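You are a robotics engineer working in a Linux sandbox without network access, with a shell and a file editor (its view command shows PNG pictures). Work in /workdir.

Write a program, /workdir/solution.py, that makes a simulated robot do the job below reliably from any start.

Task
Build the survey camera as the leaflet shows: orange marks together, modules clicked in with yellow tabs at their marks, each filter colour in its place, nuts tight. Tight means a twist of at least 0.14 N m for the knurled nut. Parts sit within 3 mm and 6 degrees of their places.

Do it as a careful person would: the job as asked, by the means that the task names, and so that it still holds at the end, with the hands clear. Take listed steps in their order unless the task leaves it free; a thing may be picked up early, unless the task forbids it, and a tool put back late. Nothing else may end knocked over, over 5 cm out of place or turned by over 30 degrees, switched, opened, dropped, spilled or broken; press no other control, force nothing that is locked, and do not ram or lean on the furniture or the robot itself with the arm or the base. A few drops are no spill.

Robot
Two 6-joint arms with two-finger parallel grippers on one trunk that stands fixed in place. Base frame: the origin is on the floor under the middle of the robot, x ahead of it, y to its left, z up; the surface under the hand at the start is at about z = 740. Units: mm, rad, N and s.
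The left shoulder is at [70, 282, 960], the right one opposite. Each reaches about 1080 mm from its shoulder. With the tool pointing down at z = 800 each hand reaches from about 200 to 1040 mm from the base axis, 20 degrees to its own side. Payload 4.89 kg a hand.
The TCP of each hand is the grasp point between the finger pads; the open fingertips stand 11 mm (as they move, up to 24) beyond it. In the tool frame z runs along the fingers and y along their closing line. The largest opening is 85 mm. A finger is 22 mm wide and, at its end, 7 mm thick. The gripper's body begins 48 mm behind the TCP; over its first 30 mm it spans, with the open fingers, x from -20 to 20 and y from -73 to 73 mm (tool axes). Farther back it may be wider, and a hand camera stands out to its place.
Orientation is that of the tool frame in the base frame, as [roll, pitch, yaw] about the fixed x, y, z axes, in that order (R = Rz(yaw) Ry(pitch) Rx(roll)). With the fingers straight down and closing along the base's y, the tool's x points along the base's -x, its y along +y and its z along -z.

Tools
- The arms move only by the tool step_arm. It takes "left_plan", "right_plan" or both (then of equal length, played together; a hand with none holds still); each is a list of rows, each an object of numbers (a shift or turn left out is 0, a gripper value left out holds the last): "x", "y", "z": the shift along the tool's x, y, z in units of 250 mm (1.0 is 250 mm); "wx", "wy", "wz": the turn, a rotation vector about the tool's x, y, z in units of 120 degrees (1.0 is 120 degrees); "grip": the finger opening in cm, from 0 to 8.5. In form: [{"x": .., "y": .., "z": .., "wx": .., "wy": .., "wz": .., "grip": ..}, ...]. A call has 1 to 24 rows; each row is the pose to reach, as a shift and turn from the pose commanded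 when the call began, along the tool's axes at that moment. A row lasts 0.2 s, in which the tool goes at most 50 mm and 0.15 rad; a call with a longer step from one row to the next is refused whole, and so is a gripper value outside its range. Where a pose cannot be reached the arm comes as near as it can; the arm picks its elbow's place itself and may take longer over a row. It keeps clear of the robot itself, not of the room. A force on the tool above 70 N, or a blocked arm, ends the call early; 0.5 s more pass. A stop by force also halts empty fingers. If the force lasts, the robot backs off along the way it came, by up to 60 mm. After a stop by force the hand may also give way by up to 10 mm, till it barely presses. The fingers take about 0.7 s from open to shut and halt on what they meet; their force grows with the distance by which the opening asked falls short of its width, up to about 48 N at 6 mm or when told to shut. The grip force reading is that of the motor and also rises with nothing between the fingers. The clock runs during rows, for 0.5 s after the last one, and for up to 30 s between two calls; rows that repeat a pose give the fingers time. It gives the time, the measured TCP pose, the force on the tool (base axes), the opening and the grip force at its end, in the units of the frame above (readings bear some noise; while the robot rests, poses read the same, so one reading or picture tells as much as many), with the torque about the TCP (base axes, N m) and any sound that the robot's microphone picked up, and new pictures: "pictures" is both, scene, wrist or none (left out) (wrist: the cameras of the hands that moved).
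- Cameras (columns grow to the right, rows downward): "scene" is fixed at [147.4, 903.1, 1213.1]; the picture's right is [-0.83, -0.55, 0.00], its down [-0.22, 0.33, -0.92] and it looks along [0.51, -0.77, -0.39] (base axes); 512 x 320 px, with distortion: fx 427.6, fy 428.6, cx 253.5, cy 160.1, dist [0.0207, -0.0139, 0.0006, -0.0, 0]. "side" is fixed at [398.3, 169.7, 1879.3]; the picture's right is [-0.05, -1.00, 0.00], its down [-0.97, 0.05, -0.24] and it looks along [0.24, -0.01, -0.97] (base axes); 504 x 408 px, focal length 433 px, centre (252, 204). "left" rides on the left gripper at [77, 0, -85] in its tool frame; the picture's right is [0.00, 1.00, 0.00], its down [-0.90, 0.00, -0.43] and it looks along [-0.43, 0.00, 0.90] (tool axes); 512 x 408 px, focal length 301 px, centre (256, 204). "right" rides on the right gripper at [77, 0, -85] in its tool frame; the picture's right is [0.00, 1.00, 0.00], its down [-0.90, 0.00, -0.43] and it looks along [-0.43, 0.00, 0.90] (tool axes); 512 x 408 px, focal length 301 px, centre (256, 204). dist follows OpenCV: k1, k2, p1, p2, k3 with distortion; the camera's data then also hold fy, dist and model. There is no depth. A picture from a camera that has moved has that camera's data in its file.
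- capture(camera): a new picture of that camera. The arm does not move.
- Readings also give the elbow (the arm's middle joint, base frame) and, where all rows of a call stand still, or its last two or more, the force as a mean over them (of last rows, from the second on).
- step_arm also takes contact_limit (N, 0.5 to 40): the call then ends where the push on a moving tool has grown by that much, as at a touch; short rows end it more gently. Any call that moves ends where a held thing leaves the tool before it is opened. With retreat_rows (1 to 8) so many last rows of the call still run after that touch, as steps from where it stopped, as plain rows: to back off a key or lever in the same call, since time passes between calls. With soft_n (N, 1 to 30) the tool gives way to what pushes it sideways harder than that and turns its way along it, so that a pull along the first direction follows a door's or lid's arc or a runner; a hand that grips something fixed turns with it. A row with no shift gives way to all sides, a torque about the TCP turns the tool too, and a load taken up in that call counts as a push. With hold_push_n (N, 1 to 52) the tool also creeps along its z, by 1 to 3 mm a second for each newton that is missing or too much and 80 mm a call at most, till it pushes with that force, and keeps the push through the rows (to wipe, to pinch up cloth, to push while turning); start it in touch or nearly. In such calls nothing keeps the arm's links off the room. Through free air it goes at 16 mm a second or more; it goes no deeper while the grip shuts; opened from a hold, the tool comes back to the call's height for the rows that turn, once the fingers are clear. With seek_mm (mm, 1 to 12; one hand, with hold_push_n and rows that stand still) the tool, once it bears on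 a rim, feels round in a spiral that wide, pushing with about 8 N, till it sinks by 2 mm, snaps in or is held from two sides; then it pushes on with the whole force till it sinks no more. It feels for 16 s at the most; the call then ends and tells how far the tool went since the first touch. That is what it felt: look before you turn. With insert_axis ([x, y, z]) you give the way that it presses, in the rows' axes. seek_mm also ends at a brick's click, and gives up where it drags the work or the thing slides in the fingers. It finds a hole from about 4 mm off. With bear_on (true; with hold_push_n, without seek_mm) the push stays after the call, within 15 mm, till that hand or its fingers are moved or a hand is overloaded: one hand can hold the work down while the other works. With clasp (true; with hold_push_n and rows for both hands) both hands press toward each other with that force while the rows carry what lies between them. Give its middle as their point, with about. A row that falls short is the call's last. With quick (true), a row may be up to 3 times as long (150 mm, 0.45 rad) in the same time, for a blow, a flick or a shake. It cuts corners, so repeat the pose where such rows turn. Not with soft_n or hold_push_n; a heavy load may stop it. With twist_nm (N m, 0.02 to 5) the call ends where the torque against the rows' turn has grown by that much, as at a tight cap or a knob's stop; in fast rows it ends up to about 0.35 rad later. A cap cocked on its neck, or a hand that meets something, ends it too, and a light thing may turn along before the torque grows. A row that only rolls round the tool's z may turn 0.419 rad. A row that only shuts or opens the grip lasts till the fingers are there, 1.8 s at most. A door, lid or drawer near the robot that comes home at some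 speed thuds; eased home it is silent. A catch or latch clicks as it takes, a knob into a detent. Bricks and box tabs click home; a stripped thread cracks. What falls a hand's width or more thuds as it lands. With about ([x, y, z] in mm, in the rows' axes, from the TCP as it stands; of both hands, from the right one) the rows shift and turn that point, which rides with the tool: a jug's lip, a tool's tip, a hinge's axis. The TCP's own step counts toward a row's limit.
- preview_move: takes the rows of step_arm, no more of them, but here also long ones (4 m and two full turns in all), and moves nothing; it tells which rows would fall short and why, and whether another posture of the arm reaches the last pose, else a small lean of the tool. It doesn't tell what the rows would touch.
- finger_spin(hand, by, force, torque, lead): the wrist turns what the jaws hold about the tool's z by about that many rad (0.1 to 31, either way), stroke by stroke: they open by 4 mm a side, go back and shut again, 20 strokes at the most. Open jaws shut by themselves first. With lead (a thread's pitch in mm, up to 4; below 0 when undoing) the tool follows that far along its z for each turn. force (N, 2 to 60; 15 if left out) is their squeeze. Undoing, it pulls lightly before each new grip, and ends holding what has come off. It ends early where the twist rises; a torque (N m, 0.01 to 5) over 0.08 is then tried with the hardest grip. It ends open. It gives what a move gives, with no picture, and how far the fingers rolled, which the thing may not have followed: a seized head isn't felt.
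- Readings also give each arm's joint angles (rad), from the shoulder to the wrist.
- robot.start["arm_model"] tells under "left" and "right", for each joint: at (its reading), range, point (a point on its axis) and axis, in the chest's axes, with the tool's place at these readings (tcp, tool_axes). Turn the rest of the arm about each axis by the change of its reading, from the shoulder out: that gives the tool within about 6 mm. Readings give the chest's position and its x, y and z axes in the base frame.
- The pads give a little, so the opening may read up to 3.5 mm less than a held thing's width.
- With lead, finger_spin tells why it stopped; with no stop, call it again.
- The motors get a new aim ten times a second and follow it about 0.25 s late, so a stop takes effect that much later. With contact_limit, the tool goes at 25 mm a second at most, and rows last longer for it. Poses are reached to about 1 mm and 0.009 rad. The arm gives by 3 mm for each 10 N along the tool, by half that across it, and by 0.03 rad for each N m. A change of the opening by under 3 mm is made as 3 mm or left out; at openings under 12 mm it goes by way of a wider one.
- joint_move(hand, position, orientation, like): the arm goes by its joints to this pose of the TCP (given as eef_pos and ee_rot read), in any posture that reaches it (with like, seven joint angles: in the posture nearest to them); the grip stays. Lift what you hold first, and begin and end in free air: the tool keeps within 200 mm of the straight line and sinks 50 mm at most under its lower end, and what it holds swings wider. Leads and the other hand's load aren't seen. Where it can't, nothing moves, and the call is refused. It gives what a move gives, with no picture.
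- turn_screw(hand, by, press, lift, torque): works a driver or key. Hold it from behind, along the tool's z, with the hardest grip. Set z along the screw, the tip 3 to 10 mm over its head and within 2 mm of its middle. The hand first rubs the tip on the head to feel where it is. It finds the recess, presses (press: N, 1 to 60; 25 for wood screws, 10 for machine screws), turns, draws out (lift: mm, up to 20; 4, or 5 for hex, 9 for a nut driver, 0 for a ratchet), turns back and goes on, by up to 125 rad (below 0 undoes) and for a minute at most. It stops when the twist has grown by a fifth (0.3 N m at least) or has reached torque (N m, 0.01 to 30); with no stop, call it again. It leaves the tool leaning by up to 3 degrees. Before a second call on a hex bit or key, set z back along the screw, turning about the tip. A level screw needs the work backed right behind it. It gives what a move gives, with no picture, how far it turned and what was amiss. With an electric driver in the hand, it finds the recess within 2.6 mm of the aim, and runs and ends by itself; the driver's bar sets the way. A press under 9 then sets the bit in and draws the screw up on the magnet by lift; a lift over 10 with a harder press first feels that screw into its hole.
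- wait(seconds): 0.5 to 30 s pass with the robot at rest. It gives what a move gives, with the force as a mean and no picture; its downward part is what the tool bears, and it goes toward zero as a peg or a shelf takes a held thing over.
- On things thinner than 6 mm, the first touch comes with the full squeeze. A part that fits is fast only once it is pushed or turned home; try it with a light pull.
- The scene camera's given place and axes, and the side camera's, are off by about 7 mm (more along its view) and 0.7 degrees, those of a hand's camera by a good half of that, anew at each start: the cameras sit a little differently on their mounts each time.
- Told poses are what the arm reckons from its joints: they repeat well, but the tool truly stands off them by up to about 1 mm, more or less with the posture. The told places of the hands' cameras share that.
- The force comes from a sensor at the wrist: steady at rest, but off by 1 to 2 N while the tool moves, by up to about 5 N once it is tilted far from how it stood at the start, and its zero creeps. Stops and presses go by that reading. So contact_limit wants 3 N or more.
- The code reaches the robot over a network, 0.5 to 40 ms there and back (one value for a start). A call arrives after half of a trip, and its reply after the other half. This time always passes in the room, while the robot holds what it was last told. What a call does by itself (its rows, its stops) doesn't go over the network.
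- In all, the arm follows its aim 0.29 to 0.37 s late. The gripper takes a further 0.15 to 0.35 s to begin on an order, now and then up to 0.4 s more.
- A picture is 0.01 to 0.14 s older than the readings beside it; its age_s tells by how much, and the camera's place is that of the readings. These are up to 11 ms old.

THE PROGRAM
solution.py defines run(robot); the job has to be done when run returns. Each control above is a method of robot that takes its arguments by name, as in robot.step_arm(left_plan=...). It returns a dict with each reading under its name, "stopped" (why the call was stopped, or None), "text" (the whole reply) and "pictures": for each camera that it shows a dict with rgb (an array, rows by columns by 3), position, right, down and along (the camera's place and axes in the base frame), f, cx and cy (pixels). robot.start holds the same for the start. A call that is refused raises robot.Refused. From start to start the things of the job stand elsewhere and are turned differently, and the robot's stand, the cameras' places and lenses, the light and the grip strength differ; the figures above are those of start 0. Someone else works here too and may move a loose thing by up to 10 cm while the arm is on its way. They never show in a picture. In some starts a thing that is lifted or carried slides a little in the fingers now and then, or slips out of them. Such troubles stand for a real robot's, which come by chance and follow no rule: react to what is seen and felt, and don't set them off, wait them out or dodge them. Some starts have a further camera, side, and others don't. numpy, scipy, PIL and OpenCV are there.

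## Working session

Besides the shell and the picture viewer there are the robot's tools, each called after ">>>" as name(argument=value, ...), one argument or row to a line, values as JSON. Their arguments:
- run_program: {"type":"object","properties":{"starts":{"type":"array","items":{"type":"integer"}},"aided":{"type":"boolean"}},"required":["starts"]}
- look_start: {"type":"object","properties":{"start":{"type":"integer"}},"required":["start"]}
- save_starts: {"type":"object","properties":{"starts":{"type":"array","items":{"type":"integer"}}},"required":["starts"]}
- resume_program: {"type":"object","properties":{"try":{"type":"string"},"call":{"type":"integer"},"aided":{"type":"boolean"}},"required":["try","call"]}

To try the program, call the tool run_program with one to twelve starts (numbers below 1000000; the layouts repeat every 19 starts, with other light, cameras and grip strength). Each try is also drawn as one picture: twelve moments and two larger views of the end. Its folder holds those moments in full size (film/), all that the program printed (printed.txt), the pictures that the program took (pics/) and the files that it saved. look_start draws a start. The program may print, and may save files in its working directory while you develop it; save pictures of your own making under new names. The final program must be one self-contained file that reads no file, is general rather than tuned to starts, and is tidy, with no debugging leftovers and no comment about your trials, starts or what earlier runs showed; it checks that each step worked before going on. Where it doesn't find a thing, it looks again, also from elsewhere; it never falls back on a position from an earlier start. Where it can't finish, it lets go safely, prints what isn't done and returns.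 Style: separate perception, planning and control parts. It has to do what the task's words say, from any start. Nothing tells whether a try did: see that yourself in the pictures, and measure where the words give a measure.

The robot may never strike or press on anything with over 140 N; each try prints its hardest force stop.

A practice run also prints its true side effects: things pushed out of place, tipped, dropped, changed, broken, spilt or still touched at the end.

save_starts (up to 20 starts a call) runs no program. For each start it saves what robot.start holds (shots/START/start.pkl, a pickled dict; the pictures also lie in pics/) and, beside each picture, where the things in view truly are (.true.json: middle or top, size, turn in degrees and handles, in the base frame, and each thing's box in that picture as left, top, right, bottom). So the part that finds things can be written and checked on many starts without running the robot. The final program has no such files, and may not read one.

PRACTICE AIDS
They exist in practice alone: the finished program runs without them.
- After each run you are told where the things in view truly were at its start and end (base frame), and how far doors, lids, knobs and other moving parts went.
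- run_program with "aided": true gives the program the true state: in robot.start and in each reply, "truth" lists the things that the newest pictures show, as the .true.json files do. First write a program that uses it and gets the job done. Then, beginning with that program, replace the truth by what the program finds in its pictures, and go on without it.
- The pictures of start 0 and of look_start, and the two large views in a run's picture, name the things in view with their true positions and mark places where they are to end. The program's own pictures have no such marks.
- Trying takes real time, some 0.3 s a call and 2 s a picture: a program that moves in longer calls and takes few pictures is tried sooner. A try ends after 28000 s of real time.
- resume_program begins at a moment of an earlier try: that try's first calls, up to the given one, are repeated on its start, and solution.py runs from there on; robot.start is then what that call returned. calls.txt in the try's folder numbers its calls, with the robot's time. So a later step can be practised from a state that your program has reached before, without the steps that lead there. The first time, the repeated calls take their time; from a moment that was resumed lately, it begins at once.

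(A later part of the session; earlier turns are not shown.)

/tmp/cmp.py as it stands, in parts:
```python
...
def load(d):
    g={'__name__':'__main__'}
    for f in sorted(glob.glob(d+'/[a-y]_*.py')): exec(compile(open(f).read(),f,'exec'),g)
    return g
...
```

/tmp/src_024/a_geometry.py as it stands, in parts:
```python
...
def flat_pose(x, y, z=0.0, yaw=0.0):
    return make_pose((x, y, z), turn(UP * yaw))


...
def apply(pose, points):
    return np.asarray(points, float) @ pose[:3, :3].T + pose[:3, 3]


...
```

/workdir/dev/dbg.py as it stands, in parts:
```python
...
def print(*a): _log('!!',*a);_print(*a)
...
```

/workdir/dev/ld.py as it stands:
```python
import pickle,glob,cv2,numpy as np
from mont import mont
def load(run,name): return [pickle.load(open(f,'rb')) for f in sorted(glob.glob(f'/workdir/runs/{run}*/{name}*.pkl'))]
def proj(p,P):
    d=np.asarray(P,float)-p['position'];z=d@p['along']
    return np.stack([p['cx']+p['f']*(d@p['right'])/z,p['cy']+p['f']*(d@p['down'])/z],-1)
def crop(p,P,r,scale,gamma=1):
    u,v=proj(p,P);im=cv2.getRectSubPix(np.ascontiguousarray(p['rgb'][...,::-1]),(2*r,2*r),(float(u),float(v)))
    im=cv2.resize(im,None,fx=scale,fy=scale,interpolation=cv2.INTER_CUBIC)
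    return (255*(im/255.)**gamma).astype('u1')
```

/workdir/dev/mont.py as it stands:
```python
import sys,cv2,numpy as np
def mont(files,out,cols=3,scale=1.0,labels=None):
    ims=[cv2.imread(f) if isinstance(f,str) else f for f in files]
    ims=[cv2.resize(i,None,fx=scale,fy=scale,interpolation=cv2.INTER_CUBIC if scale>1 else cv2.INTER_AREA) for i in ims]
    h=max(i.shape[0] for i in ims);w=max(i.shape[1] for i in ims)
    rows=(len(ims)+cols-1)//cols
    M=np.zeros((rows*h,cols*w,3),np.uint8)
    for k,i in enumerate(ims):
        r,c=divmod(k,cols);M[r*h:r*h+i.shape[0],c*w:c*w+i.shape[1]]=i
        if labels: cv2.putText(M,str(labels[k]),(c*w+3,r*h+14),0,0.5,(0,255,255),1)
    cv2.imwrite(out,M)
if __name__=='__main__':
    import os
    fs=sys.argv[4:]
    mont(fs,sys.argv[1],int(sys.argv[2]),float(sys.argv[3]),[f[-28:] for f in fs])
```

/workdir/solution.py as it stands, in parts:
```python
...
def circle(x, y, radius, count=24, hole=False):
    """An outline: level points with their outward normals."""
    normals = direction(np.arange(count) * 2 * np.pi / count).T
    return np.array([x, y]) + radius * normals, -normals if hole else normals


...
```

>>> run_program(
  starts=[1101,1102,1103,1104,1105,1106,1107,1108,1109,1110],
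)

```text
start 1101: the program ran to its end; ended at 1596 s after 570 calls; force stops 0; side effects: none; picture: runs/025_start1101/film.png
truly, at the start (base frame, mm): camera chassis middle [861.0, 87.0, 763.0], turned 144.0 degrees; sensor board middle [880.0, 332.0, 755.0], turned -92.0 degrees; filter cup middle [613.0, -64.0, 752.0], turned 84.0 degrees; filter cup middle [611.0, -172.0, 752.0], turned 7.0 degrees; filter cup middle [722.0, 115.0, 752.0], turned -58.0 degrees; filter cup middle [727.0, -248.0, 760.0], turned 134.0 degrees; filter cup middle [680.0, 12.0, 752.0], turned 142.0 degrees; filter cup middle [842.0, -355.0, 752.0], turned -80.0 degrees; camera cover middle [856.0, -175.0, 766.0], turned -88.0 degrees; sensor module middle [737.0, 532.0, 750.0], turned -130.0 degrees; sensor module middle [795.0, 331.0, 758.0], turned 40.0 degrees; sensor module middle [795.0, 233.0, 758.0], turned 69.0 degrees; sensor module middle [685.0, 375.0, 758.0], turned 117.0 degrees; sensor module middle [600.0, 303.0, 750.0], turned -142.0 degrees; sensor module middle [704.0, 257.0, 758.0], turned -48.0 degrees; knurled nut middle [660.0, 148.0, 746.0], turned 169.0 degrees
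truly, at the end (base frame, mm): camera chassis middle [768.0, 59.0, 763.0], turned 129.0 degrees; sensor board middle [769.0, 59.0, 755.0], turned 128.0 degrees; filter cup middle [817.0, 38.0, 766.0], turned 76.0 degrees; filter cup middle [778.0, 8.0, 766.0], turned 90.0 degrees; filter cup middle [789.0, 75.0, 766.0], turned -49.0 degrees; filter cup middle [750.0, 44.0, 766.0], turned 127.0 degrees; filter cup middle [761.0, 111.0, 766.0], turned 120.0 degrees; filter cup middle [722.0, 79.0, 766.0], turned -88.0 degrees; camera cover middle [768.0, 60.0, 771.0], turned 129.0 degrees; sensor module middle [760.0, 110.0, 760.0], turned 128.0 degrees; sensor module middle [749.0, 43.0, 760.0], turned 128.0 degrees; sensor module middle [788.0, 74.0, 760.0], turned 127.0 degrees; sensor module middle [778.0, 7.0, 760.0], turned 128.0 degrees; sensor module middle [817.0, 38.0, 760.0], turned 127.0 degrees; sensor module middle [721.0, 79.0, 760.0], turned 129.0 degrees; knurled nut middle [845.0, 29.0, 783.0], turned 162.0 degrees
Trying again: the module slipped from the fingers.
Trying again: the module lies otherwise than planned.
The camera is built.

start 1102: the program ran to its end; ended at 1427 s after 534 calls; force stops 0; side effects: none; picture: runs/025_start1102/film.png
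truly, at the start (base frame, mm): camera chassis middle [784.0, 125.0, 763.0], turned 170.0 degrees; sensor board middle [816.0, 364.0, 755.0], turned 75.0 degrees; filter cup middle [572.0, 38.0, 752.0], turned -8.0 degrees; filter cup middle [775.0, -384.0, 752.0], turned 143.0 degrees; filter cup middle [563.0, -130.0, 752.0], turned 75.0 degrees; filter cup middle [803.0, -76.0, 760.0], turned 170.0 degrees; filter cup middle [558.0, 125.0, 752.0], turned -120.0 degrees; filter cup middle [891.0, 8.0, 752.0], turned -91.0 degrees; camera cover middle [770.0, -214.0, 766.0], turned -10.0 degrees; sensor module middle [666.0, 429.0, 758.0], turned 168.0 degrees; sensor module middle [703.0, 335.0, 758.0], turned -105.0 degrees; sensor module middle [703.0, 265.0, 758.0], turned -30.0 degrees; sensor module middle [695.0, 567.0, 750.0], turned 143.0 degrees; sensor module middle [550.0, 366.0, 750.0], turned 128.0 degrees; sensor module middle [609.0, 318.0, 758.0], turned 118.0 degrees; knurled nut middle [604.0, 179.0, 746.0], turned 145.0 degrees
truly, at the end (base frame, mm): camera chassis middle [764.0, 51.0, 763.0], turned 169.0 degrees; sensor board middle [765.0, 51.0, 755.0], turned 169.0 degrees; filter cup middle [815.0, 67.0, 766.0], turned 12.0 degrees; filter cup middle [806.0, 18.0, 766.0], turned 102.0 degrees; filter cup middle [769.0, 75.0, 766.0], turned 79.0 degrees; filter cup middle [760.0, 27.0, 766.0], turned 144.0 degrees; filter cup middle [725.0, 83.0, 766.0], turned -115.0 degrees; filter cup middle [715.0, 34.0, 766.0], turned -26.0 degrees; camera cover middle [764.0, 51.0, 771.0], turned 169.0 degrees; sensor module middle [724.0, 84.0, 760.0], turned 170.0 degrees; sensor module middle [805.0, 18.0, 760.0], turned 169.0 degrees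; sensor module middle [815.0, 67.0, 760.0], turned 169.0 degrees; sensor module middle [715.0, 35.0, 760.0], turned 169.0 degrees; sensor module middle [770.0, 76.0, 760.0], turned 169.0 degrees; knurled nut middle [827.0, -3.0, 783.0], turned -139.0 degrees; knurled nut middle [842.0, 78.0, 783.0], turned -55.0 degrees
Trying again: the module at (0, -25) did not go in.
The camera is built.

start 1103: the program ran to its end; ended at 1436 s after 519 calls; force stops 0; side effects: none; picture: runs/025_start1103/film.png
truly, at the start (base frame, mm): camera chassis middle [715.0, -116.0, 763.0], turned 80.0 degrees; sensor board middle [763.0, 135.0, 755.0], turned -94.0 degrees; filter cup middle [512.0, -335.0, 752.0], turned -11.0 degrees; filter cup middle [818.0, -123.0, 752.0], turned -74.0 degrees; filter cup middle [639.0, -460.0, 760.0], turned 43.0 degrees; filter cup middle [641.0, -580.0, 752.0], turned -121.0 degrees; filter cup middle [794.0, -537.0, 752.0], turned -158.0 degrees; filter cup middle [623.0, -355.0, 760.0], turned -10.0 degrees; camera cover middle [756.0, -375.0, 766.0], turned -88.0 degrees; sensor module middle [621.0, 305.0, 750.0], turned 76.0 degrees; sensor module middle [653.0, 135.0, 758.0], turned -105.0 degrees; sensor module middle [746.0, 39.0, 758.0], turned -104.0 degrees; sensor module middle [578.0, 185.0, 758.0], turned 23.0 degrees; sensor module middle [607.0, 136.0, 758.0], turned -113.0 degrees; sensor module middle [589.0, 34.0, 758.0], turned -179.0 degrees; knurled nut middle [599.0, -42.0, 746.0], turned -35.0 degrees
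truly, at the end (base frame, mm): camera chassis middle [710.0, -109.0, 763.0], turned 76.0 degrees; sensor board middle [710.0, -110.0, 755.0], turned 76.0 degrees; filter cup middle [722.0, -160.0, 766.0], turned -81.0 degrees; filter cup middle [675.0, -149.0, 766.0], turned -57.0 degrees; filter cup middle [735.0, -116.0, 766.0], turned 144.0 degrees; filter cup middle [687.0, -104.0, 766.0], turned -58.0 degrees; filter cup middle [746.0, -72.0, 766.0], turned -83.0 degrees; filter cup middle [697.0, -60.0, 766.0], turned -69.0 degrees; camera cover middle [710.0, -109.0, 771.0], turned 76.0 degrees; sensor module middle [675.0, -149.0, 760.0], turned 75.0 degrees; sensor module middle [723.0, -160.0, 760.0], turned 75.0 degrees; sensor module middle [745.0, -71.0, 760.0], turned 76.0 degrees; sensor module middle [686.0, -104.0, 760.0], turned 76.0 degrees; sensor module middle [697.0, -59.0, 760.0], turned 76.0 degrees; sensor module middle [734.0, -116.0, 760.0], turned 76.0 degrees; knurled nut middle [653.0, -169.0, 783.0], turned 9.0 degrees
Trying again: the fingers did not close on the module.
Trying again: the module lies otherwise than planned.
The camera is built.

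start 1104: the program ran to its end; ended at 1916 s after 761 calls; force stops 0; side effects: none; picture: runs/025_start1104/film.png
truly, at the start (base frame, mm): camera chassis middle [917.0, -22.0, 763.0], turned 88.0 degrees; sensor board middle [916.0, 228.0, 755.0], turned -93.0 degrees; filter cup middle [730.0, -17.0, 752.0], turned -59.0 degrees; filter cup middle [815.0, -332.0, 760.0], turned -68.0 degrees; filter cup middle [776.0, -431.0, 752.0], turned -34.0 degrees; filter cup middle [814.0, -260.0, 760.0], turned 71.0 degrees; filter cup middle [822.0, -15.0, 752.0], turned -97.0 degrees; filter cup middle [665.0, -254.0, 752.0], turned 50.0 degrees; camera cover middle [906.0, -275.0, 766.0], turned -88.0 degrees; sensor module middle [830.0, 316.0, 758.0], turned -25.0 degrees; sensor module middle [838.0, 232.0, 758.0], turned 19.0 degrees; sensor module middle [870.0, 131.0, 758.0], turned -14.0 degrees; sensor module middle [662.0, 266.0, 750.0], turned 69.0 degrees; sensor module middle [672.0, 179.0, 750.0], turned 81.0 degrees; sensor module middle [782.0, 151.0, 758.0], turned 31.0 degrees; knurled nut middle [645.0, 94.0, 746.0], turned -117.0 degrees
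truly, at the end (base frame, mm): camera chassis middle [820.0, -12.0, 763.0], turned 84.0 degrees; sensor board middle [820.0, -12.0, 755.0], turned 84.0 degrees; filter cup middle [840.0, -59.0, 766.0], turned -157.0 degrees; filter cup middle [791.0, -54.0, 766.0], turned -30.0 degrees; filter cup middle [844.0, -14.0, 766.0], turned 60.0 degrees; filter cup middle [796.0, -9.0, 766.0], turned 111.0 degrees; filter cup middle [850.0, 30.0, 766.0], turned -41.0 degrees; filter cup middle [802.0, 36.0, 766.0], turned 0.0 degrees; camera cover middle [820.0, -12.0, 771.0], turned 83.0 degrees; sensor module middle [840.0, -61.0, 760.0], turned 85.0 degrees; sensor module middle [795.0, -9.0, 760.0], turned 83.0 degrees; sensor module middle [801.0, 36.0, 760.0], turned 83.0 degrees; sensor module middle [845.0, -15.0, 760.0], turned 84.0 degrees; sensor module middle [850.0, 31.0, 760.0], turned 83.0 degrees; sensor module middle [790.0, -55.0, 760.0], turned 83.0 degrees; knurled nut middle [787.0, 63.0, 783.0], turned -54.0 degrees
Trying again: the nut slipped from the fingers.
Trying again: the fingers did not close on the purple filter cup.
Trying again: the purple filter cup lies otherwise than planned.
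Trying again: the board slipped from the fingers.
Trying again: the module at (-46, -25) did not go in.
Trying again: the module lies otherwise than planned.
Trying again: the module slipped from the fingers.
Trying again: the blue filter cup at (-46, -25) did not go in.
The camera is built.

start 1105: the program ran to its end; ended at 1836 s after 634 calls; force stops 0; side effects: none; picture: runs/025_start1105/film.png
truly, at the start (base frame, mm): camera chassis middle [818.0, 17.0, 763.0], turned -90.0 degrees; sensor board middle [841.0, 326.0, 755.0], turned -165.0 degrees; filter cup middle [609.0, -376.0, 752.0], turned -122.0 degrees; filter cup middle [787.0, -395.0, 752.0], turned 138.0 degrees; filter cup middle [731.0, -241.0, 760.0], turned 74.0 degrees; filter cup middle [921.0, -8.0, 752.0], turned 130.0 degrees; filter cup middle [599.0, -110.0, 752.0], turned -139.0 degrees; filter cup middle [620.0, -34.0, 752.0], turned 31.0 degrees; camera cover middle [856.0, -225.0, 766.0], turned -88.0 degrees; sensor module middle [736.0, 332.0, 758.0], turned -117.0 degrees; sensor module middle [743.0, 236.0, 758.0], turned 170.0 degrees; sensor module middle [733.0, 104.0, 750.0], turned -95.0 degrees; sensor module middle [667.0, 357.0, 758.0], turned 8.0 degrees; sensor module middle [660.0, 316.0, 758.0], turned -91.0 degrees; sensor module middle [617.0, 183.0, 750.0], turned -44.0 degrees; knurled nut middle [716.0, -6.0, 746.0], turned -81.0 degrees
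truly, at the end (base frame, mm): camera chassis middle [823.0, 9.0, 763.0], turned -100.0 degrees; sensor board middle [824.0, 9.0, 755.0], turned -100.0 degrees; filter cup middle [809.0, 59.0, 766.0], turned 74.0 degrees; filter cup middle [857.0, 51.0, 766.0], turned -173.0 degrees; filter cup middle [801.0, 13.0, 766.0], turned 110.0 degrees; filter cup middle [849.0, 5.0, 766.0], turned 150.0 degrees; filter cup middle [793.0, -31.0, 766.0], turned -121.0 degrees; filter cup middle [842.0, -41.0, 766.0], turned -54.0 degrees; camera cover middle [824.0, 9.0, 771.0], turned -100.0 degrees; sensor module middle [849.0, 5.0, 760.0], turned -99.0 degrees; sensor module middle [807.0, 59.0, 760.0], turned -100.0 degrees; sensor module middle [856.0, 50.0, 760.0], turned -99.0 degrees; sensor module middle [799.0, 14.0, 760.0], turned -101.0 degrees; sensor module middle [841.0, -40.0, 760.0], turned -100.0 degrees; sensor module middle [792.0, -32.0, 760.0], turned -99.0 degrees; knurled nut middle [771.0, -54.0, 783.0], turned -18.0 degrees
Trying again: the module at (0, -25) did not go in.
Trying again: the blue filter cup slipped from the fingers.
The camera is built.

start 1106: the program ran to its end; ended at 1727 s after 622 calls; force stops 0; side effects: none; picture: runs/025_start1106/film.png
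truly, at the start (base frame, mm): camera chassis middle [932.0, 6.0, 763.0], turned 28.0 degrees; sensor board middle [929.0, 274.0, 755.0], turned -105.0 degrees; filter cup middle [760.0, -139.0, 760.0], turned -80.0 degrees; filter cup middle [665.0, -124.0, 752.0], turned 152.0 degrees; filter cup middle [660.0, -237.0, 752.0], turned -71.0 degrees; filter cup middle [662.0, -373.0, 752.0], turned -43.0 degrees; filter cup middle [841.0, -164.0, 760.0], turned -33.0 degrees; filter cup middle [703.0, -53.0, 752.0], turned 179.0 degrees; camera cover middle [933.0, -243.0, 766.0], turned -92.0 degrees; sensor module middle [857.0, 412.0, 758.0], turned -156.0 degrees; sensor module middle [847.0, 331.0, 758.0], turned -150.0 degrees; sensor module middle [816.0, 250.0, 758.0], turned -38.0 degrees; sensor module middle [664.0, 437.0, 750.0], turned 135.0 degrees; sensor module middle [697.0, 373.0, 750.0], turned -32.0 degrees; sensor module middle [728.0, 253.0, 758.0], turned 147.0 degrees; knurled nut middle [901.0, 131.0, 746.0], turned 105.0 degrees
truly, at the end (base frame, mm): camera chassis middle [741.0, 56.0, 763.0], turned 15.0 degrees; sensor board middle [741.0, 56.0, 755.0], turned 15.0 degrees; filter cup middle [704.0, 19.0, 766.0], turned -108.0 degrees; filter cup middle [692.0, 67.0, 766.0], turned 131.0 degrees; filter cup middle [748.0, 31.0, 766.0], turned -57.0 degrees; filter cup middle [735.0, 78.0, 766.0], turned -24.0 degrees; filter cup middle [792.0, 42.0, 766.0], turned -34.0 degrees; filter cup middle [780.0, 91.0, 766.0], turned -111.0 degrees; camera cover middle [741.0, 56.0, 771.0], turned 15.0 degrees; sensor module middle [748.0, 31.0, 760.0], turned 15.0 degrees; sensor module middle [735.0, 80.0, 760.0], turned 15.0 degrees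; sensor module middle [779.0, 92.0, 760.0], turned 16.0 degrees; sensor module middle [792.0, 43.0, 760.0], turned 15.0 degrees; sensor module middle [704.0, 19.0, 760.0], turned 15.0 degrees; knurled nut middle [662.0, 77.0, 783.0], turned 82.0 degrees; knurled nut middle [799.0, 114.0, 783.0], turned -18.0 degrees
The camera is built.

start 1107: the program ran to its end; ended at 1725 s after 701 calls; force stops 0; side effects: none; picture: runs/025_start1107/film.png
truly, at the start (base frame, mm): camera chassis middle [896.0, -81.0, 763.0], turned -168.0 degrees; sensor board middle [913.0, 135.0, 755.0], turned -94.0 degrees; filter cup middle [673.0, -288.0, 752.0], turned -134.0 degrees; filter cup middle [757.0, -265.0, 760.0], turned 111.0 degrees; filter cup middle [666.0, -215.0, 752.0], turned -44.0 degrees; filter cup middle [855.0, -591.0, 752.0], turned 54.0 degrees; filter cup middle [802.0, -533.0, 752.0], turned -83.0 degrees; filter cup middle [833.0, -392.0, 760.0], turned -128.0 degrees; camera cover middle [938.0, -353.0, 766.0], turned -86.0 degrees; sensor module middle [836.0, 222.0, 758.0], turned -69.0 degrees; sensor module middle [827.0, 162.0, 758.0], turned 16.0 degrees; sensor module middle [800.0, 40.0, 758.0], turned -51.0 degrees; sensor module middle [815.0, 331.0, 750.0], turned -173.0 degrees; sensor module middle [750.0, 195.0, 758.0], turned -21.0 degrees; sensor module middle [647.0, 36.0, 750.0], turned 104.0 degrees; knurled nut middle [721.0, -71.0, 746.0], turned -113.0 degrees
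truly, at the end (base frame, mm): camera chassis middle [734.0, -82.0, 763.0], turned -168.0 degrees; sensor board middle [734.0, -82.0, 755.0], turned -168.0 degrees; filter cup middle [775.0, -49.0, 766.0], turned -122.0 degrees; filter cup middle [786.0, -97.0, 766.0], turned -9.0 degrees; filter cup middle [730.0, -58.0, 766.0], turned -33.0 degrees; filter cup middle [741.0, -107.0, 766.0], turned 81.0 degrees; filter cup middle [685.0, -67.0, 766.0], turned -102.0 degrees; filter cup middle [695.0, -116.0, 766.0], turned -100.0 degrees; camera cover middle [734.0, -81.0, 771.0], turned -168.0 degrees; sensor module middle [785.0, -97.0, 760.0], turned -167.0 degrees; sensor module middle [774.0, -48.0, 760.0], turned -168.0 degrees; sensor module middle [684.0, -67.0, 760.0], turned -169.0 degrees; sensor module middle [695.0, -116.0, 760.0], turned -168.0 degrees; sensor module middle [740.0, -106.0, 760.0], turned -169.0 degrees; sensor module middle [729.0, -57.0, 760.0], turned -168.0 degrees; knurled nut middle [812.0, -108.0, 783.0], turned 7.0 degrees
Trying again: the green filter cup slipped from the fingers.
Trying again: the cover slipped from the fingers.
The camera is built.

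start 1108: the program ran to its end; ended at 1513 s after 584 calls; force stops 0; side effects: none; picture: runs/025_start1108/film.png
truly, at the start (base frame, mm): camera chassis middle [811.0, 8.0, 763.0], turned 175.0 degrees; sensor board middle [813.0, 246.0, 755.0], turned -180.0 degrees; filter cup middle [552.0, -274.0, 752.0], turned -45.0 degrees; filter cup middle [637.0, -302.0, 760.0], turned 79.0 degrees; filter cup middle [665.0, -130.0, 760.0], turned -146.0 degrees; filter cup middle [751.0, -447.0, 752.0], turned 132.0 degrees; filter cup middle [568.0, -30.0, 752.0], turned -50.0 degrees; filter cup middle [641.0, -52.0, 752.0], turned -62.0 degrees; camera cover middle [806.0, -225.0, 766.0], turned -88.0 degrees; sensor module middle [708.0, 386.0, 758.0], turned -38.0 degrees; sensor module middle [699.0, 299.0, 758.0], turned -106.0 degrees; sensor module middle [705.0, 199.0, 758.0], turned -119.0 degrees; sensor module middle [618.0, 385.0, 758.0], turned -114.0 degrees; sensor module middle [604.0, 265.0, 758.0], turned -97.0 degrees; sensor module middle [739.0, 127.0, 750.0], turned 114.0 degrees; knurled nut middle [633.0, 140.0, 746.0], turned -85.0 degrees
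truly, at the end (base frame, mm): camera chassis middle [780.0, 13.0, 763.0], turned 173.0 degrees; sensor board middle [780.0, 13.0, 755.0], turned 174.0 degrees; filter cup middle [828.0, 32.0, 766.0], turned -22.0 degrees; filter cup middle [823.0, -16.0, 766.0], turned 27.0 degrees; filter cup middle [783.0, 38.0, 766.0], turned -74.0 degrees; filter cup middle [777.0, -11.0, 766.0], turned -177.0 degrees; filter cup middle [738.0, 42.0, 766.0], turned -26.0 degrees; filter cup middle [733.0, -6.0, 766.0], turned -39.0 degrees; camera cover middle [780.0, 13.0, 771.0], turned 173.0 degrees; sensor module middle [778.0, -12.0, 760.0], turned 175.0 degrees; sensor module middle [823.0, -17.0, 760.0], turned 173.0 degrees; sensor module middle [737.0, 43.0, 760.0], turned 174.0 degrees; sensor module middle [732.0, -7.0, 760.0], turned 173.0 degrees; sensor module middle [783.0, 38.0, 760.0], turned 174.0 degrees; sensor module middle [829.0, 33.0, 760.0], turned 174.0 degrees; knurled nut middle [855.0, 46.0, 783.0], turned -48.0 degrees
Trying again: the module slipped from the fingers.
Trying again: the fingers did not close on the module.
Trying again: the module lies otherwise than planned.
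The camera is built.

start 1109: the program ran to its end; ended at 1537 s after 523 calls; force stops 0; side effects: none; picture: runs/025_start1109/film.png
truly, at the start (base frame, mm): camera chassis middle [877.0, -41.0, 763.0], turned 180.0 degrees; sensor board middle [883.0, 274.0, 755.0], turned -94.0 degrees; filter cup middle [580.0, -205.0, 752.0], turned 64.0 degrees; filter cup middle [810.0, -443.0, 752.0], turned 19.0 degrees; filter cup middle [763.0, -367.0, 760.0], turned -169.0 degrees; filter cup middle [686.0, -443.0, 752.0], turned 40.0 degrees; filter cup middle [720.0, 2.0, 752.0], turned 55.0 degrees; filter cup middle [702.0, -296.0, 760.0], turned 98.0 degrees; camera cover middle [856.0, -275.0, 766.0], turned -88.0 degrees; sensor module middle [803.0, 369.0, 758.0], turned 39.0 degrees; sensor module middle [804.0, 321.0, 758.0], turned -79.0 degrees; sensor module middle [806.0, 204.0, 758.0], turned -60.0 degrees; sensor module middle [751.0, 366.0, 758.0], turned -35.0 degrees; sensor module middle [714.0, 268.0, 758.0], turned -174.0 degrees; sensor module middle [797.0, 98.0, 750.0], turned 129.0 degrees; knurled nut middle [665.0, 29.0, 746.0], turned 131.0 degrees
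truly, at the end (base frame, mm): camera chassis middle [780.0, 3.0, 763.0], turned 179.0 degrees; sensor board middle [780.0, 3.0, 755.0], turned 178.0 degrees; filter cup middle [828.0, 26.0, 766.0], turned 106.0 degrees; filter cup middle [825.0, -24.0, 766.0], turned -14.0 degrees; filter cup middle [780.0, 28.0, 766.0], turned -84.0 degrees; filter cup middle [780.0, -22.0, 766.0], turned 68.0 degrees; filter cup middle [735.0, 28.0, 766.0], turned 53.0 degrees; filter cup middle [733.0, -21.0, 766.0], turned 142.0 degrees; camera cover middle [780.0, 2.0, 771.0], turned 179.0 degrees; sensor module middle [735.0, 29.0, 760.0], turned 177.0 degrees; sensor module middle [825.0, -24.0, 760.0], turned 178.0 degrees; sensor module middle [779.0, -22.0, 760.0], turned 178.0 degrees; sensor module middle [781.0, 28.0, 760.0], turned 178.0 degrees; sensor module middle [733.0, -21.0, 760.0], turned 178.0 degrees; sensor module middle [827.0, 26.0, 760.0], turned 178.0 degrees; knurled nut middle [710.0, 46.0, 783.0], turned -128.0 degrees
The camera is built.

start 1110: the program ran to its end; ended at 1504 s after 535 calls; force stops 0; side effects: none; picture: runs/025_start1110/film.png
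truly, at the start (base frame, mm): camera chassis middle [953.0, -49.0, 763.0], turned 97.0 degrees; sensor board middle [913.0, 185.0, 755.0], turned -94.0 degrees; filter cup middle [767.0, -178.0, 752.0], turned -174.0 degrees; filter cup middle [834.0, -518.0, 752.0], turned -65.0 degrees; filter cup middle [854.0, -131.0, 752.0], turned 97.0 degrees; filter cup middle [749.0, -331.0, 760.0], turned 153.0 degrees; filter cup middle [777.0, -95.0, 752.0], turned 15.0 degrees; filter cup middle [666.0, -248.0, 752.0], turned 177.0 degrees; camera cover middle [906.0, -325.0, 766.0], turned -88.0 degrees; sensor module middle [746.0, 283.0, 758.0], turned -19.0 degrees; sensor module middle [788.0, 206.0, 758.0], turned 64.0 degrees; sensor module middle [820.0, 84.0, 758.0], turned 59.0 degrees; sensor module middle [706.0, 380.0, 750.0], turned 25.0 degrees; sensor module middle [647.0, 162.0, 750.0], turned 33.0 degrees; sensor module middle [709.0, 92.0, 758.0], turned -14.0 degrees; knurled nut middle [705.0, -3.0, 746.0], turned -102.0 degrees
truly, at the end (base frame, mm): camera chassis middle [800.0, -47.0, 763.0], turned 98.0 degrees; sensor board middle [800.0, -47.0, 755.0], turned 98.0 degrees; filter cup middle [833.0, -89.0, 766.0], turned 59.0 degrees; filter cup middle [783.0, -96.0, 766.0], turned 2.0 degrees; filter cup middle [826.0, -43.0, 766.0], turned 135.0 degrees; filter cup middle [777.0, -50.0, 766.0], turned -154.0 degrees; filter cup middle [819.0, 3.0, 766.0], turned 52.0 degrees; filter cup middle [770.0, -5.0, 766.0], turned 139.0 degrees; camera cover middle [800.0, -46.0, 771.0], turned 99.0 degrees; sensor module middle [819.0, 2.0, 760.0], turned 97.0 degrees; sensor module middle [782.0, -96.0, 760.0], turned 98.0 degrees; sensor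 module middle [825.0, -43.0, 760.0], turned 98.0 degrees; sensor module middle [769.0, -5.0, 760.0], turned 98.0 degrees; sensor module middle [776.0, -50.0, 760.0], turned 97.0 degrees; sensor module middle [832.0, -89.0, 760.0], turned 96.0 degrees; knurled nut middle [830.0, 30.0, 783.0], turned -50.0 degrees
Trying again: the chassis lies otherwise than planned.
The camera is built.
```

```bash
cd /workdir; md5sum solution.py /tmp/final_025.py; cat src/[a-y]_*.py | md5sum; ls runs/025_start1101 runs/025_start1101/film; ls runs/025_start1101/pics | tail -5; cat runs/025_start110[1-9]/printed.txt runs/025_start1110/printed.txt | sort | uniq -c | sort -rn
```

```text
a1aee0d8312be94f07875d634720b2f0  solution.py
a1aee0d8312be94f07875d634720b2f0  /tmp/final_025.py
a1aee0d8312be94f07875d634720b2f0  -
runs/025_start1101:
calls.txt
film
film.png
pics
printed.txt
solution.py

runs/025_start1101/film:
00_0s.png
01_50s.png
02_108s.png
03_154s.png
04_225s.png
05_319s.png
06_491s.png
07_678s.png
08_911s.png
09_1126s.png
10_1422s.png
11_1596s.png
586_left.png
594_left.json
594_left.png
628_left.json
628_left.png
     10 The camera is built.
      4 Trying again: the module lies otherwise than planned.
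      3 Trying again: the module slipped from the fingers.
      2 Trying again: the module at (0, -25) did not go in.
      2 Trying again: the fingers did not close on the module.
      1 Trying again: the purple filter cup lies otherwise than planned.
      1 Trying again: the nut slipped from the fingers.
      1 Trying again: the module at (-46, -25) did not go in.
      1 Trying again: the green filter cup slipped from the fingers.
      1 Trying again: the fingers did not close on the purple filter cup.
      1 Trying again: the cover slipped from the fingers.
      1 Trying again: the chassis lies otherwise than planned.
      1 Trying again: the board slipped from the fingers.
      1 Trying again: the blue filter cup slipped from the fingers.
      1 Trying again: the blue filter cup at (-46, -25) did not go in.
```

View /workdir/runs/025_start1104/film.png

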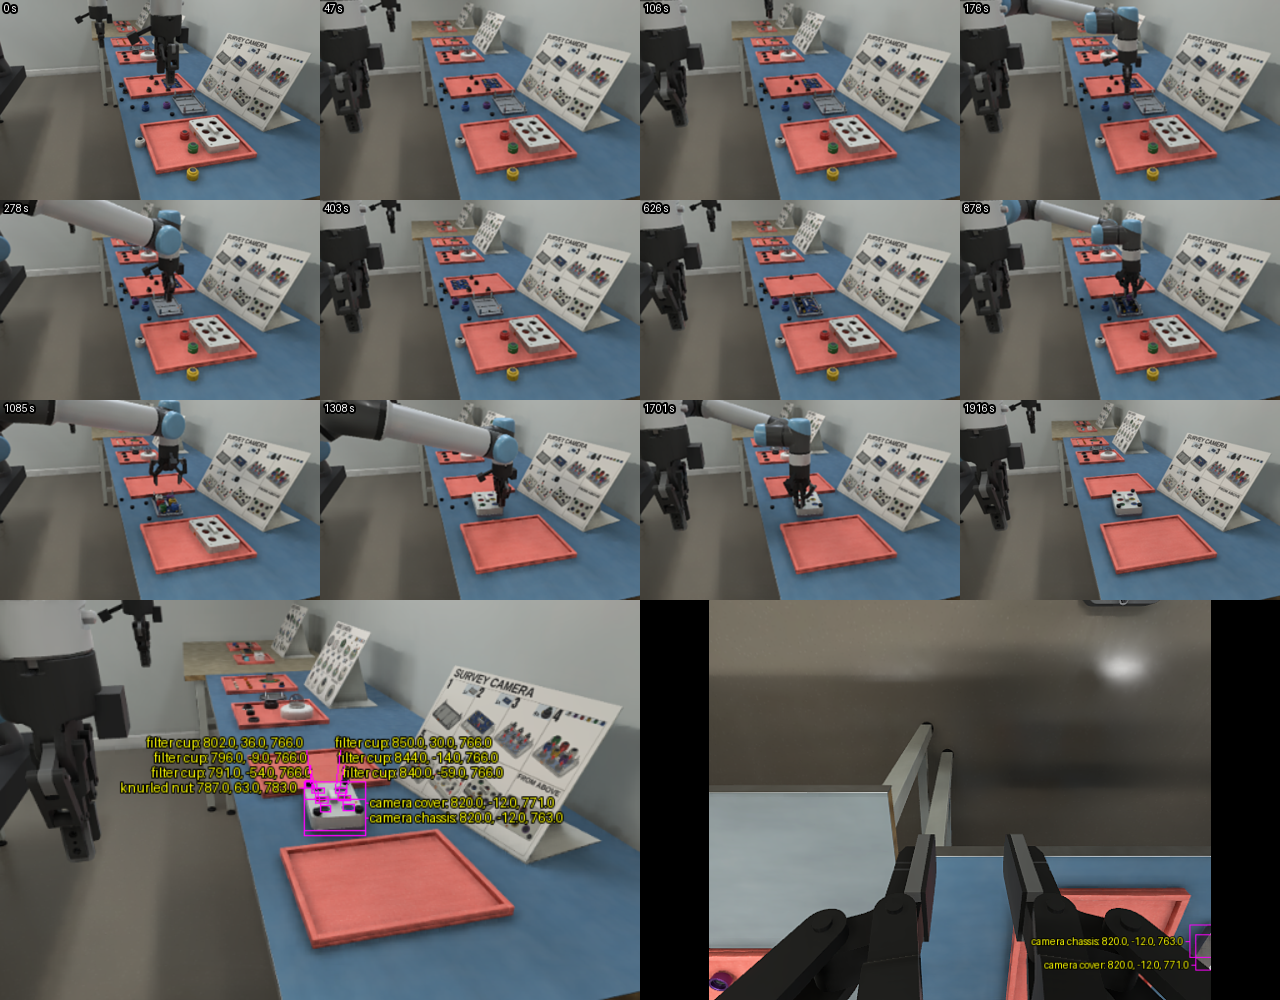

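```bash
cd /workdir/dev; cat ../runs/025_start1101/pics/628_left.json | head -c 600; echo; cat > t32.py <<'E'
from lib import *
import json
def pics(d):
    fs=sorted(glob.glob(d+'/pics/*.png'),key=lambda f:int(os.path.basename(f).split('_')[0]))
    return [f for f in fs if 'left' in os.path.basename(f) or 'right' in os.path.basename(f)]
ims=[];names=[]
for d in sorted(glob.glob('/workdir/runs/025_*')):
    f=pics(d)[-1];ims.append((255*(cv2.imread(f)/255.)**.8).astype('u1')[:330,56:456]);names.append(d[-4:])
mont(ims,'/workdir/v/end_025.png',4,0.9,names)
print([len(pics(d)) for d in sorted(glob.glob('/workdir/runs/025_*'))])
E
python3 t32.py
```

```text
{"position": [718.0, 72.3, 947.2], "right": [-0.8661, 0.4999, 0.0038], "down": [0.4517, 0.7792, 0.4346], "along": [0.2143, 0.3781, -0.9006], "f": 301.0, "cx": 256.0, "cy": 204.0, "age_s": 0.026}
[97, 83, 80, 151, 120, 103, 122, 96, 98, 83]
```

View /workdir/v/end_025.png

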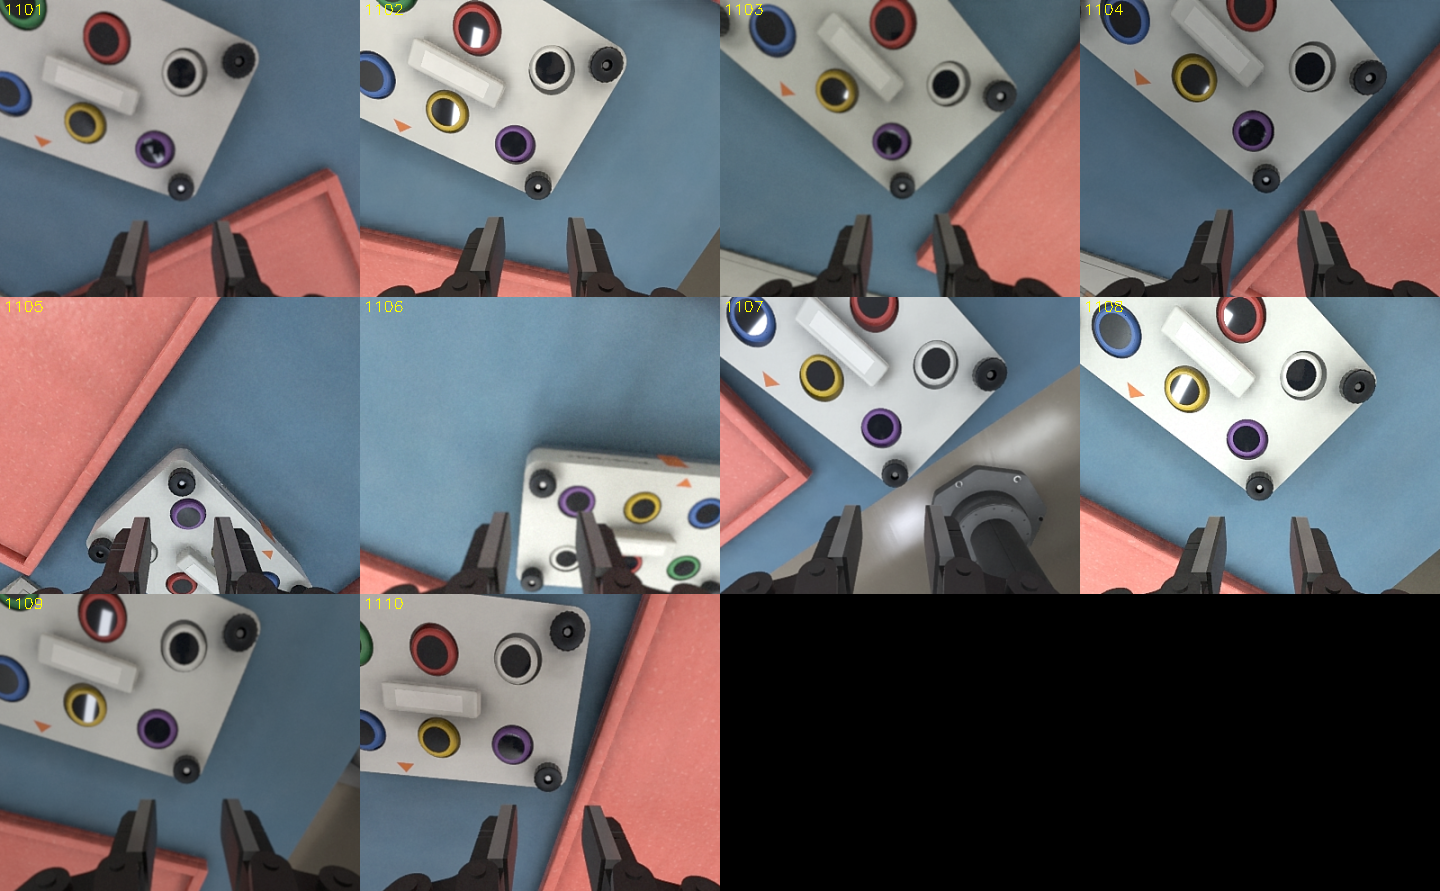

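```bash
cd /workdir/dev; cat > t33.py <<'E'
from lib import *
import json
end={1101:(768,59,129),1102:(764,51,169),1103:(710,-109,76),1104:(820,-12,84),1105:(823,9,-100),1106:(741,56,15),1107:(734,-82,-168),1108:(780,13,173),1109:(780,3,179),1110:(800,-47,98)}
ims=[];names=[]
for d in sorted(glob.glob('/workdir/runs/025_*')):
    fs=sorted(glob.glob(d+'/pics/*.png'),key=lambda f:int(os.path.basename(f).split('_')[0]))
    x,y,a=end[int(d[-4:])];C=flat_pose(x,y,740,np.radians(a))
    P=apply(C,np.array([(-71,-41,45),(-71,41,45.)]))
    best=None
    for f in fs[-4:]:
        j=json.load(open(f[:-3]+'json'));q=P-j['position'];u=np.c_[q@j['right'],q@j['down']]/(q@j['along'])[:,None]*j['f']+(j['cx'],j['cy'])
        m=min(u[:,0].min(),512-u[:,0].max(),u[:,1].min(),260-u[:,1].max())
        if best is None or m>best[0]: best=(m,f)
    ims.append((255*(cv2.imread(best[1])/255.)**.8).astype('u1')[:340]);names.append(d[-4:]+' '+os.path.basename(best[1])[:-4])
mont(ims,'/workdir/v/far_025.png',4,0.72,names)
E
python3 t33.py
```

```text
(no output)
```

View /workdir/v/far_025.png

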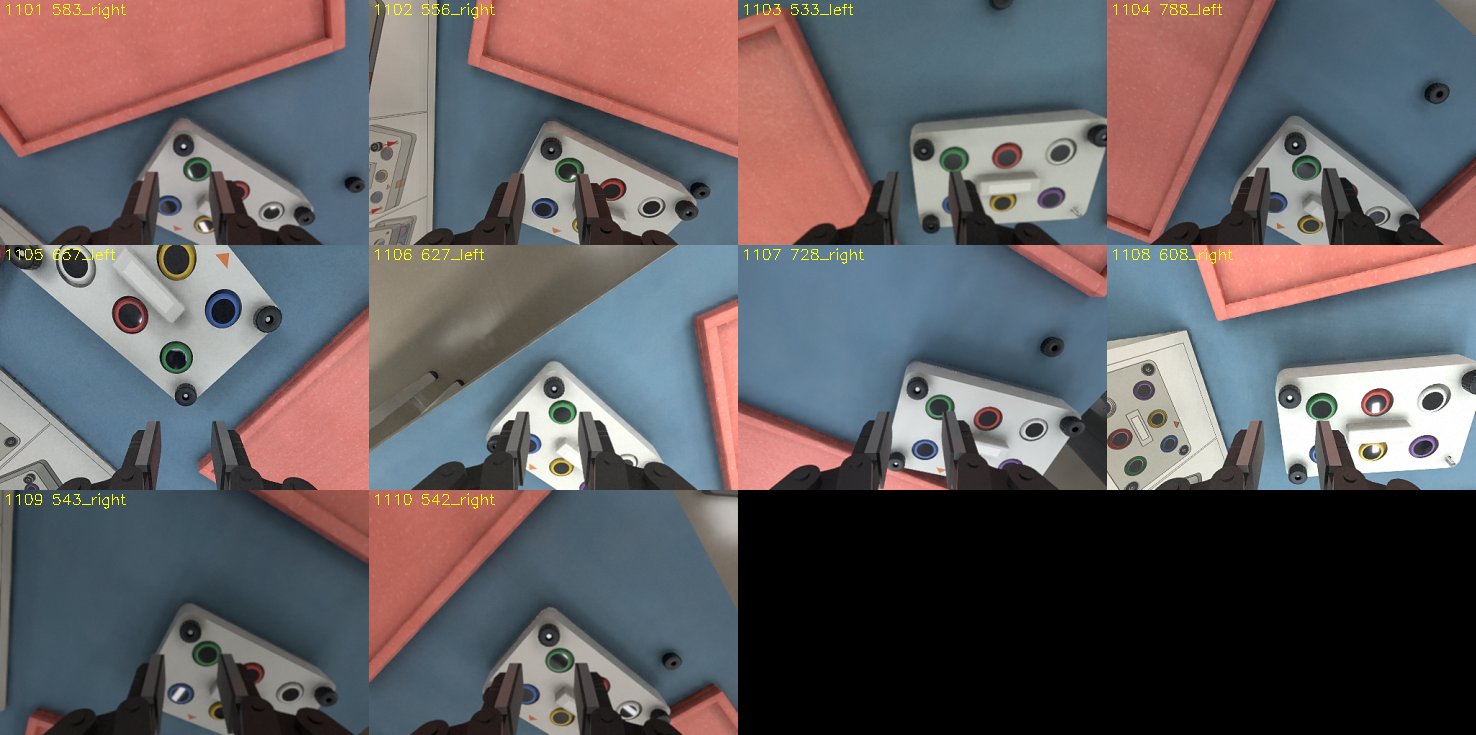

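```bash
cd /workdir/dev; cat > t34.py <<'E'
from lib import *
import json
end={1104:(820,-12,84),1109:(780,3,179),1110:(800,-47,98)}
ims=[];names=[]
for s,(x,y,a) in end.items():
    fs=sorted(glob.glob(f'/workdir/runs/025_start{s}/pics/*.png'),key=lambda f:int(os.path.basename(f).split('_')[0]))
    P=apply(flat_pose(x,y,740,np.radians(a)),np.array([(-71,-41,45.)]));c=[]
    for f in fs[-11:]:
        j=json.load(open(f[:-3]+'json'));q=P-j['position'];u=(np.c_[q@j['right'],q@j['down']]/(q@j['along'])[:,None]*j['f']+(j['cx'],j['cy']))[0]
        if 20<u[0]<492 and 15<u[1]<235: c.append((f,u))
    for f,u in c[-2:]:
        im=(255*(cv2.imread(f)/255.)**.8).astype('u1');cv2.circle(im,tuple(int(v) for v in u),30,(0,255,255),1)
        ims.append(im[:340]);names.append(f'{s} '+os.path.basename(f)[:-4])
mont(ims,'/workdir/v/blue_025.png',3,0.8,names)
E
python3 t34.py; md5sum ../solution.py ../runs/025_start1110/solution.py
```

```text
a1aee0d8312be94f07875d634720b2f0  ../solution.py
a1aee0d8312be94f07875d634720b2f0  ../runs/025_start1110/solution.py
```

View /workdir/v/blue_025.png

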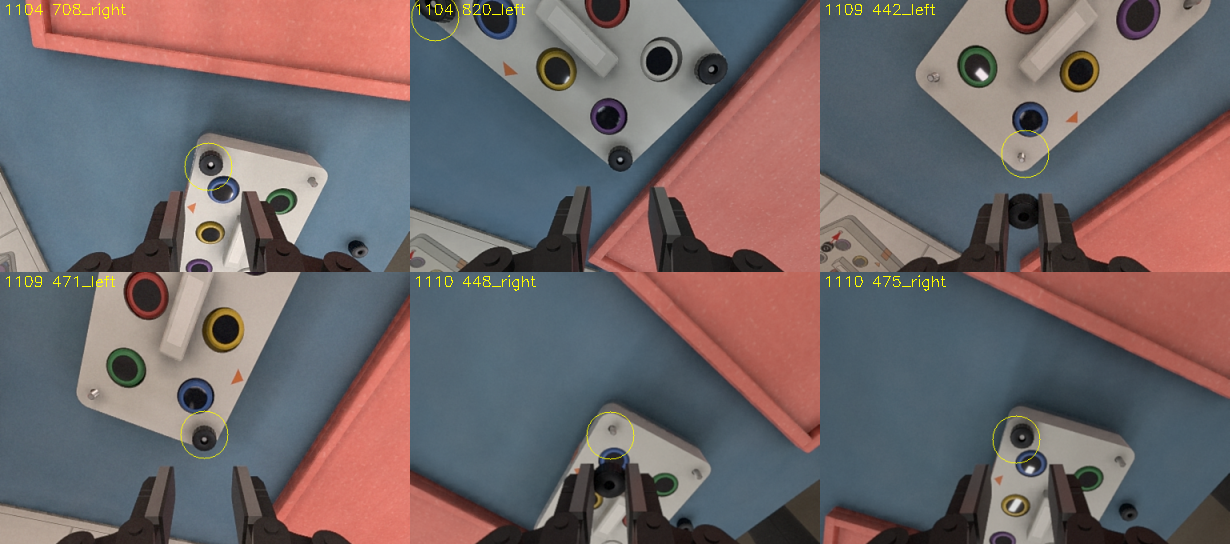

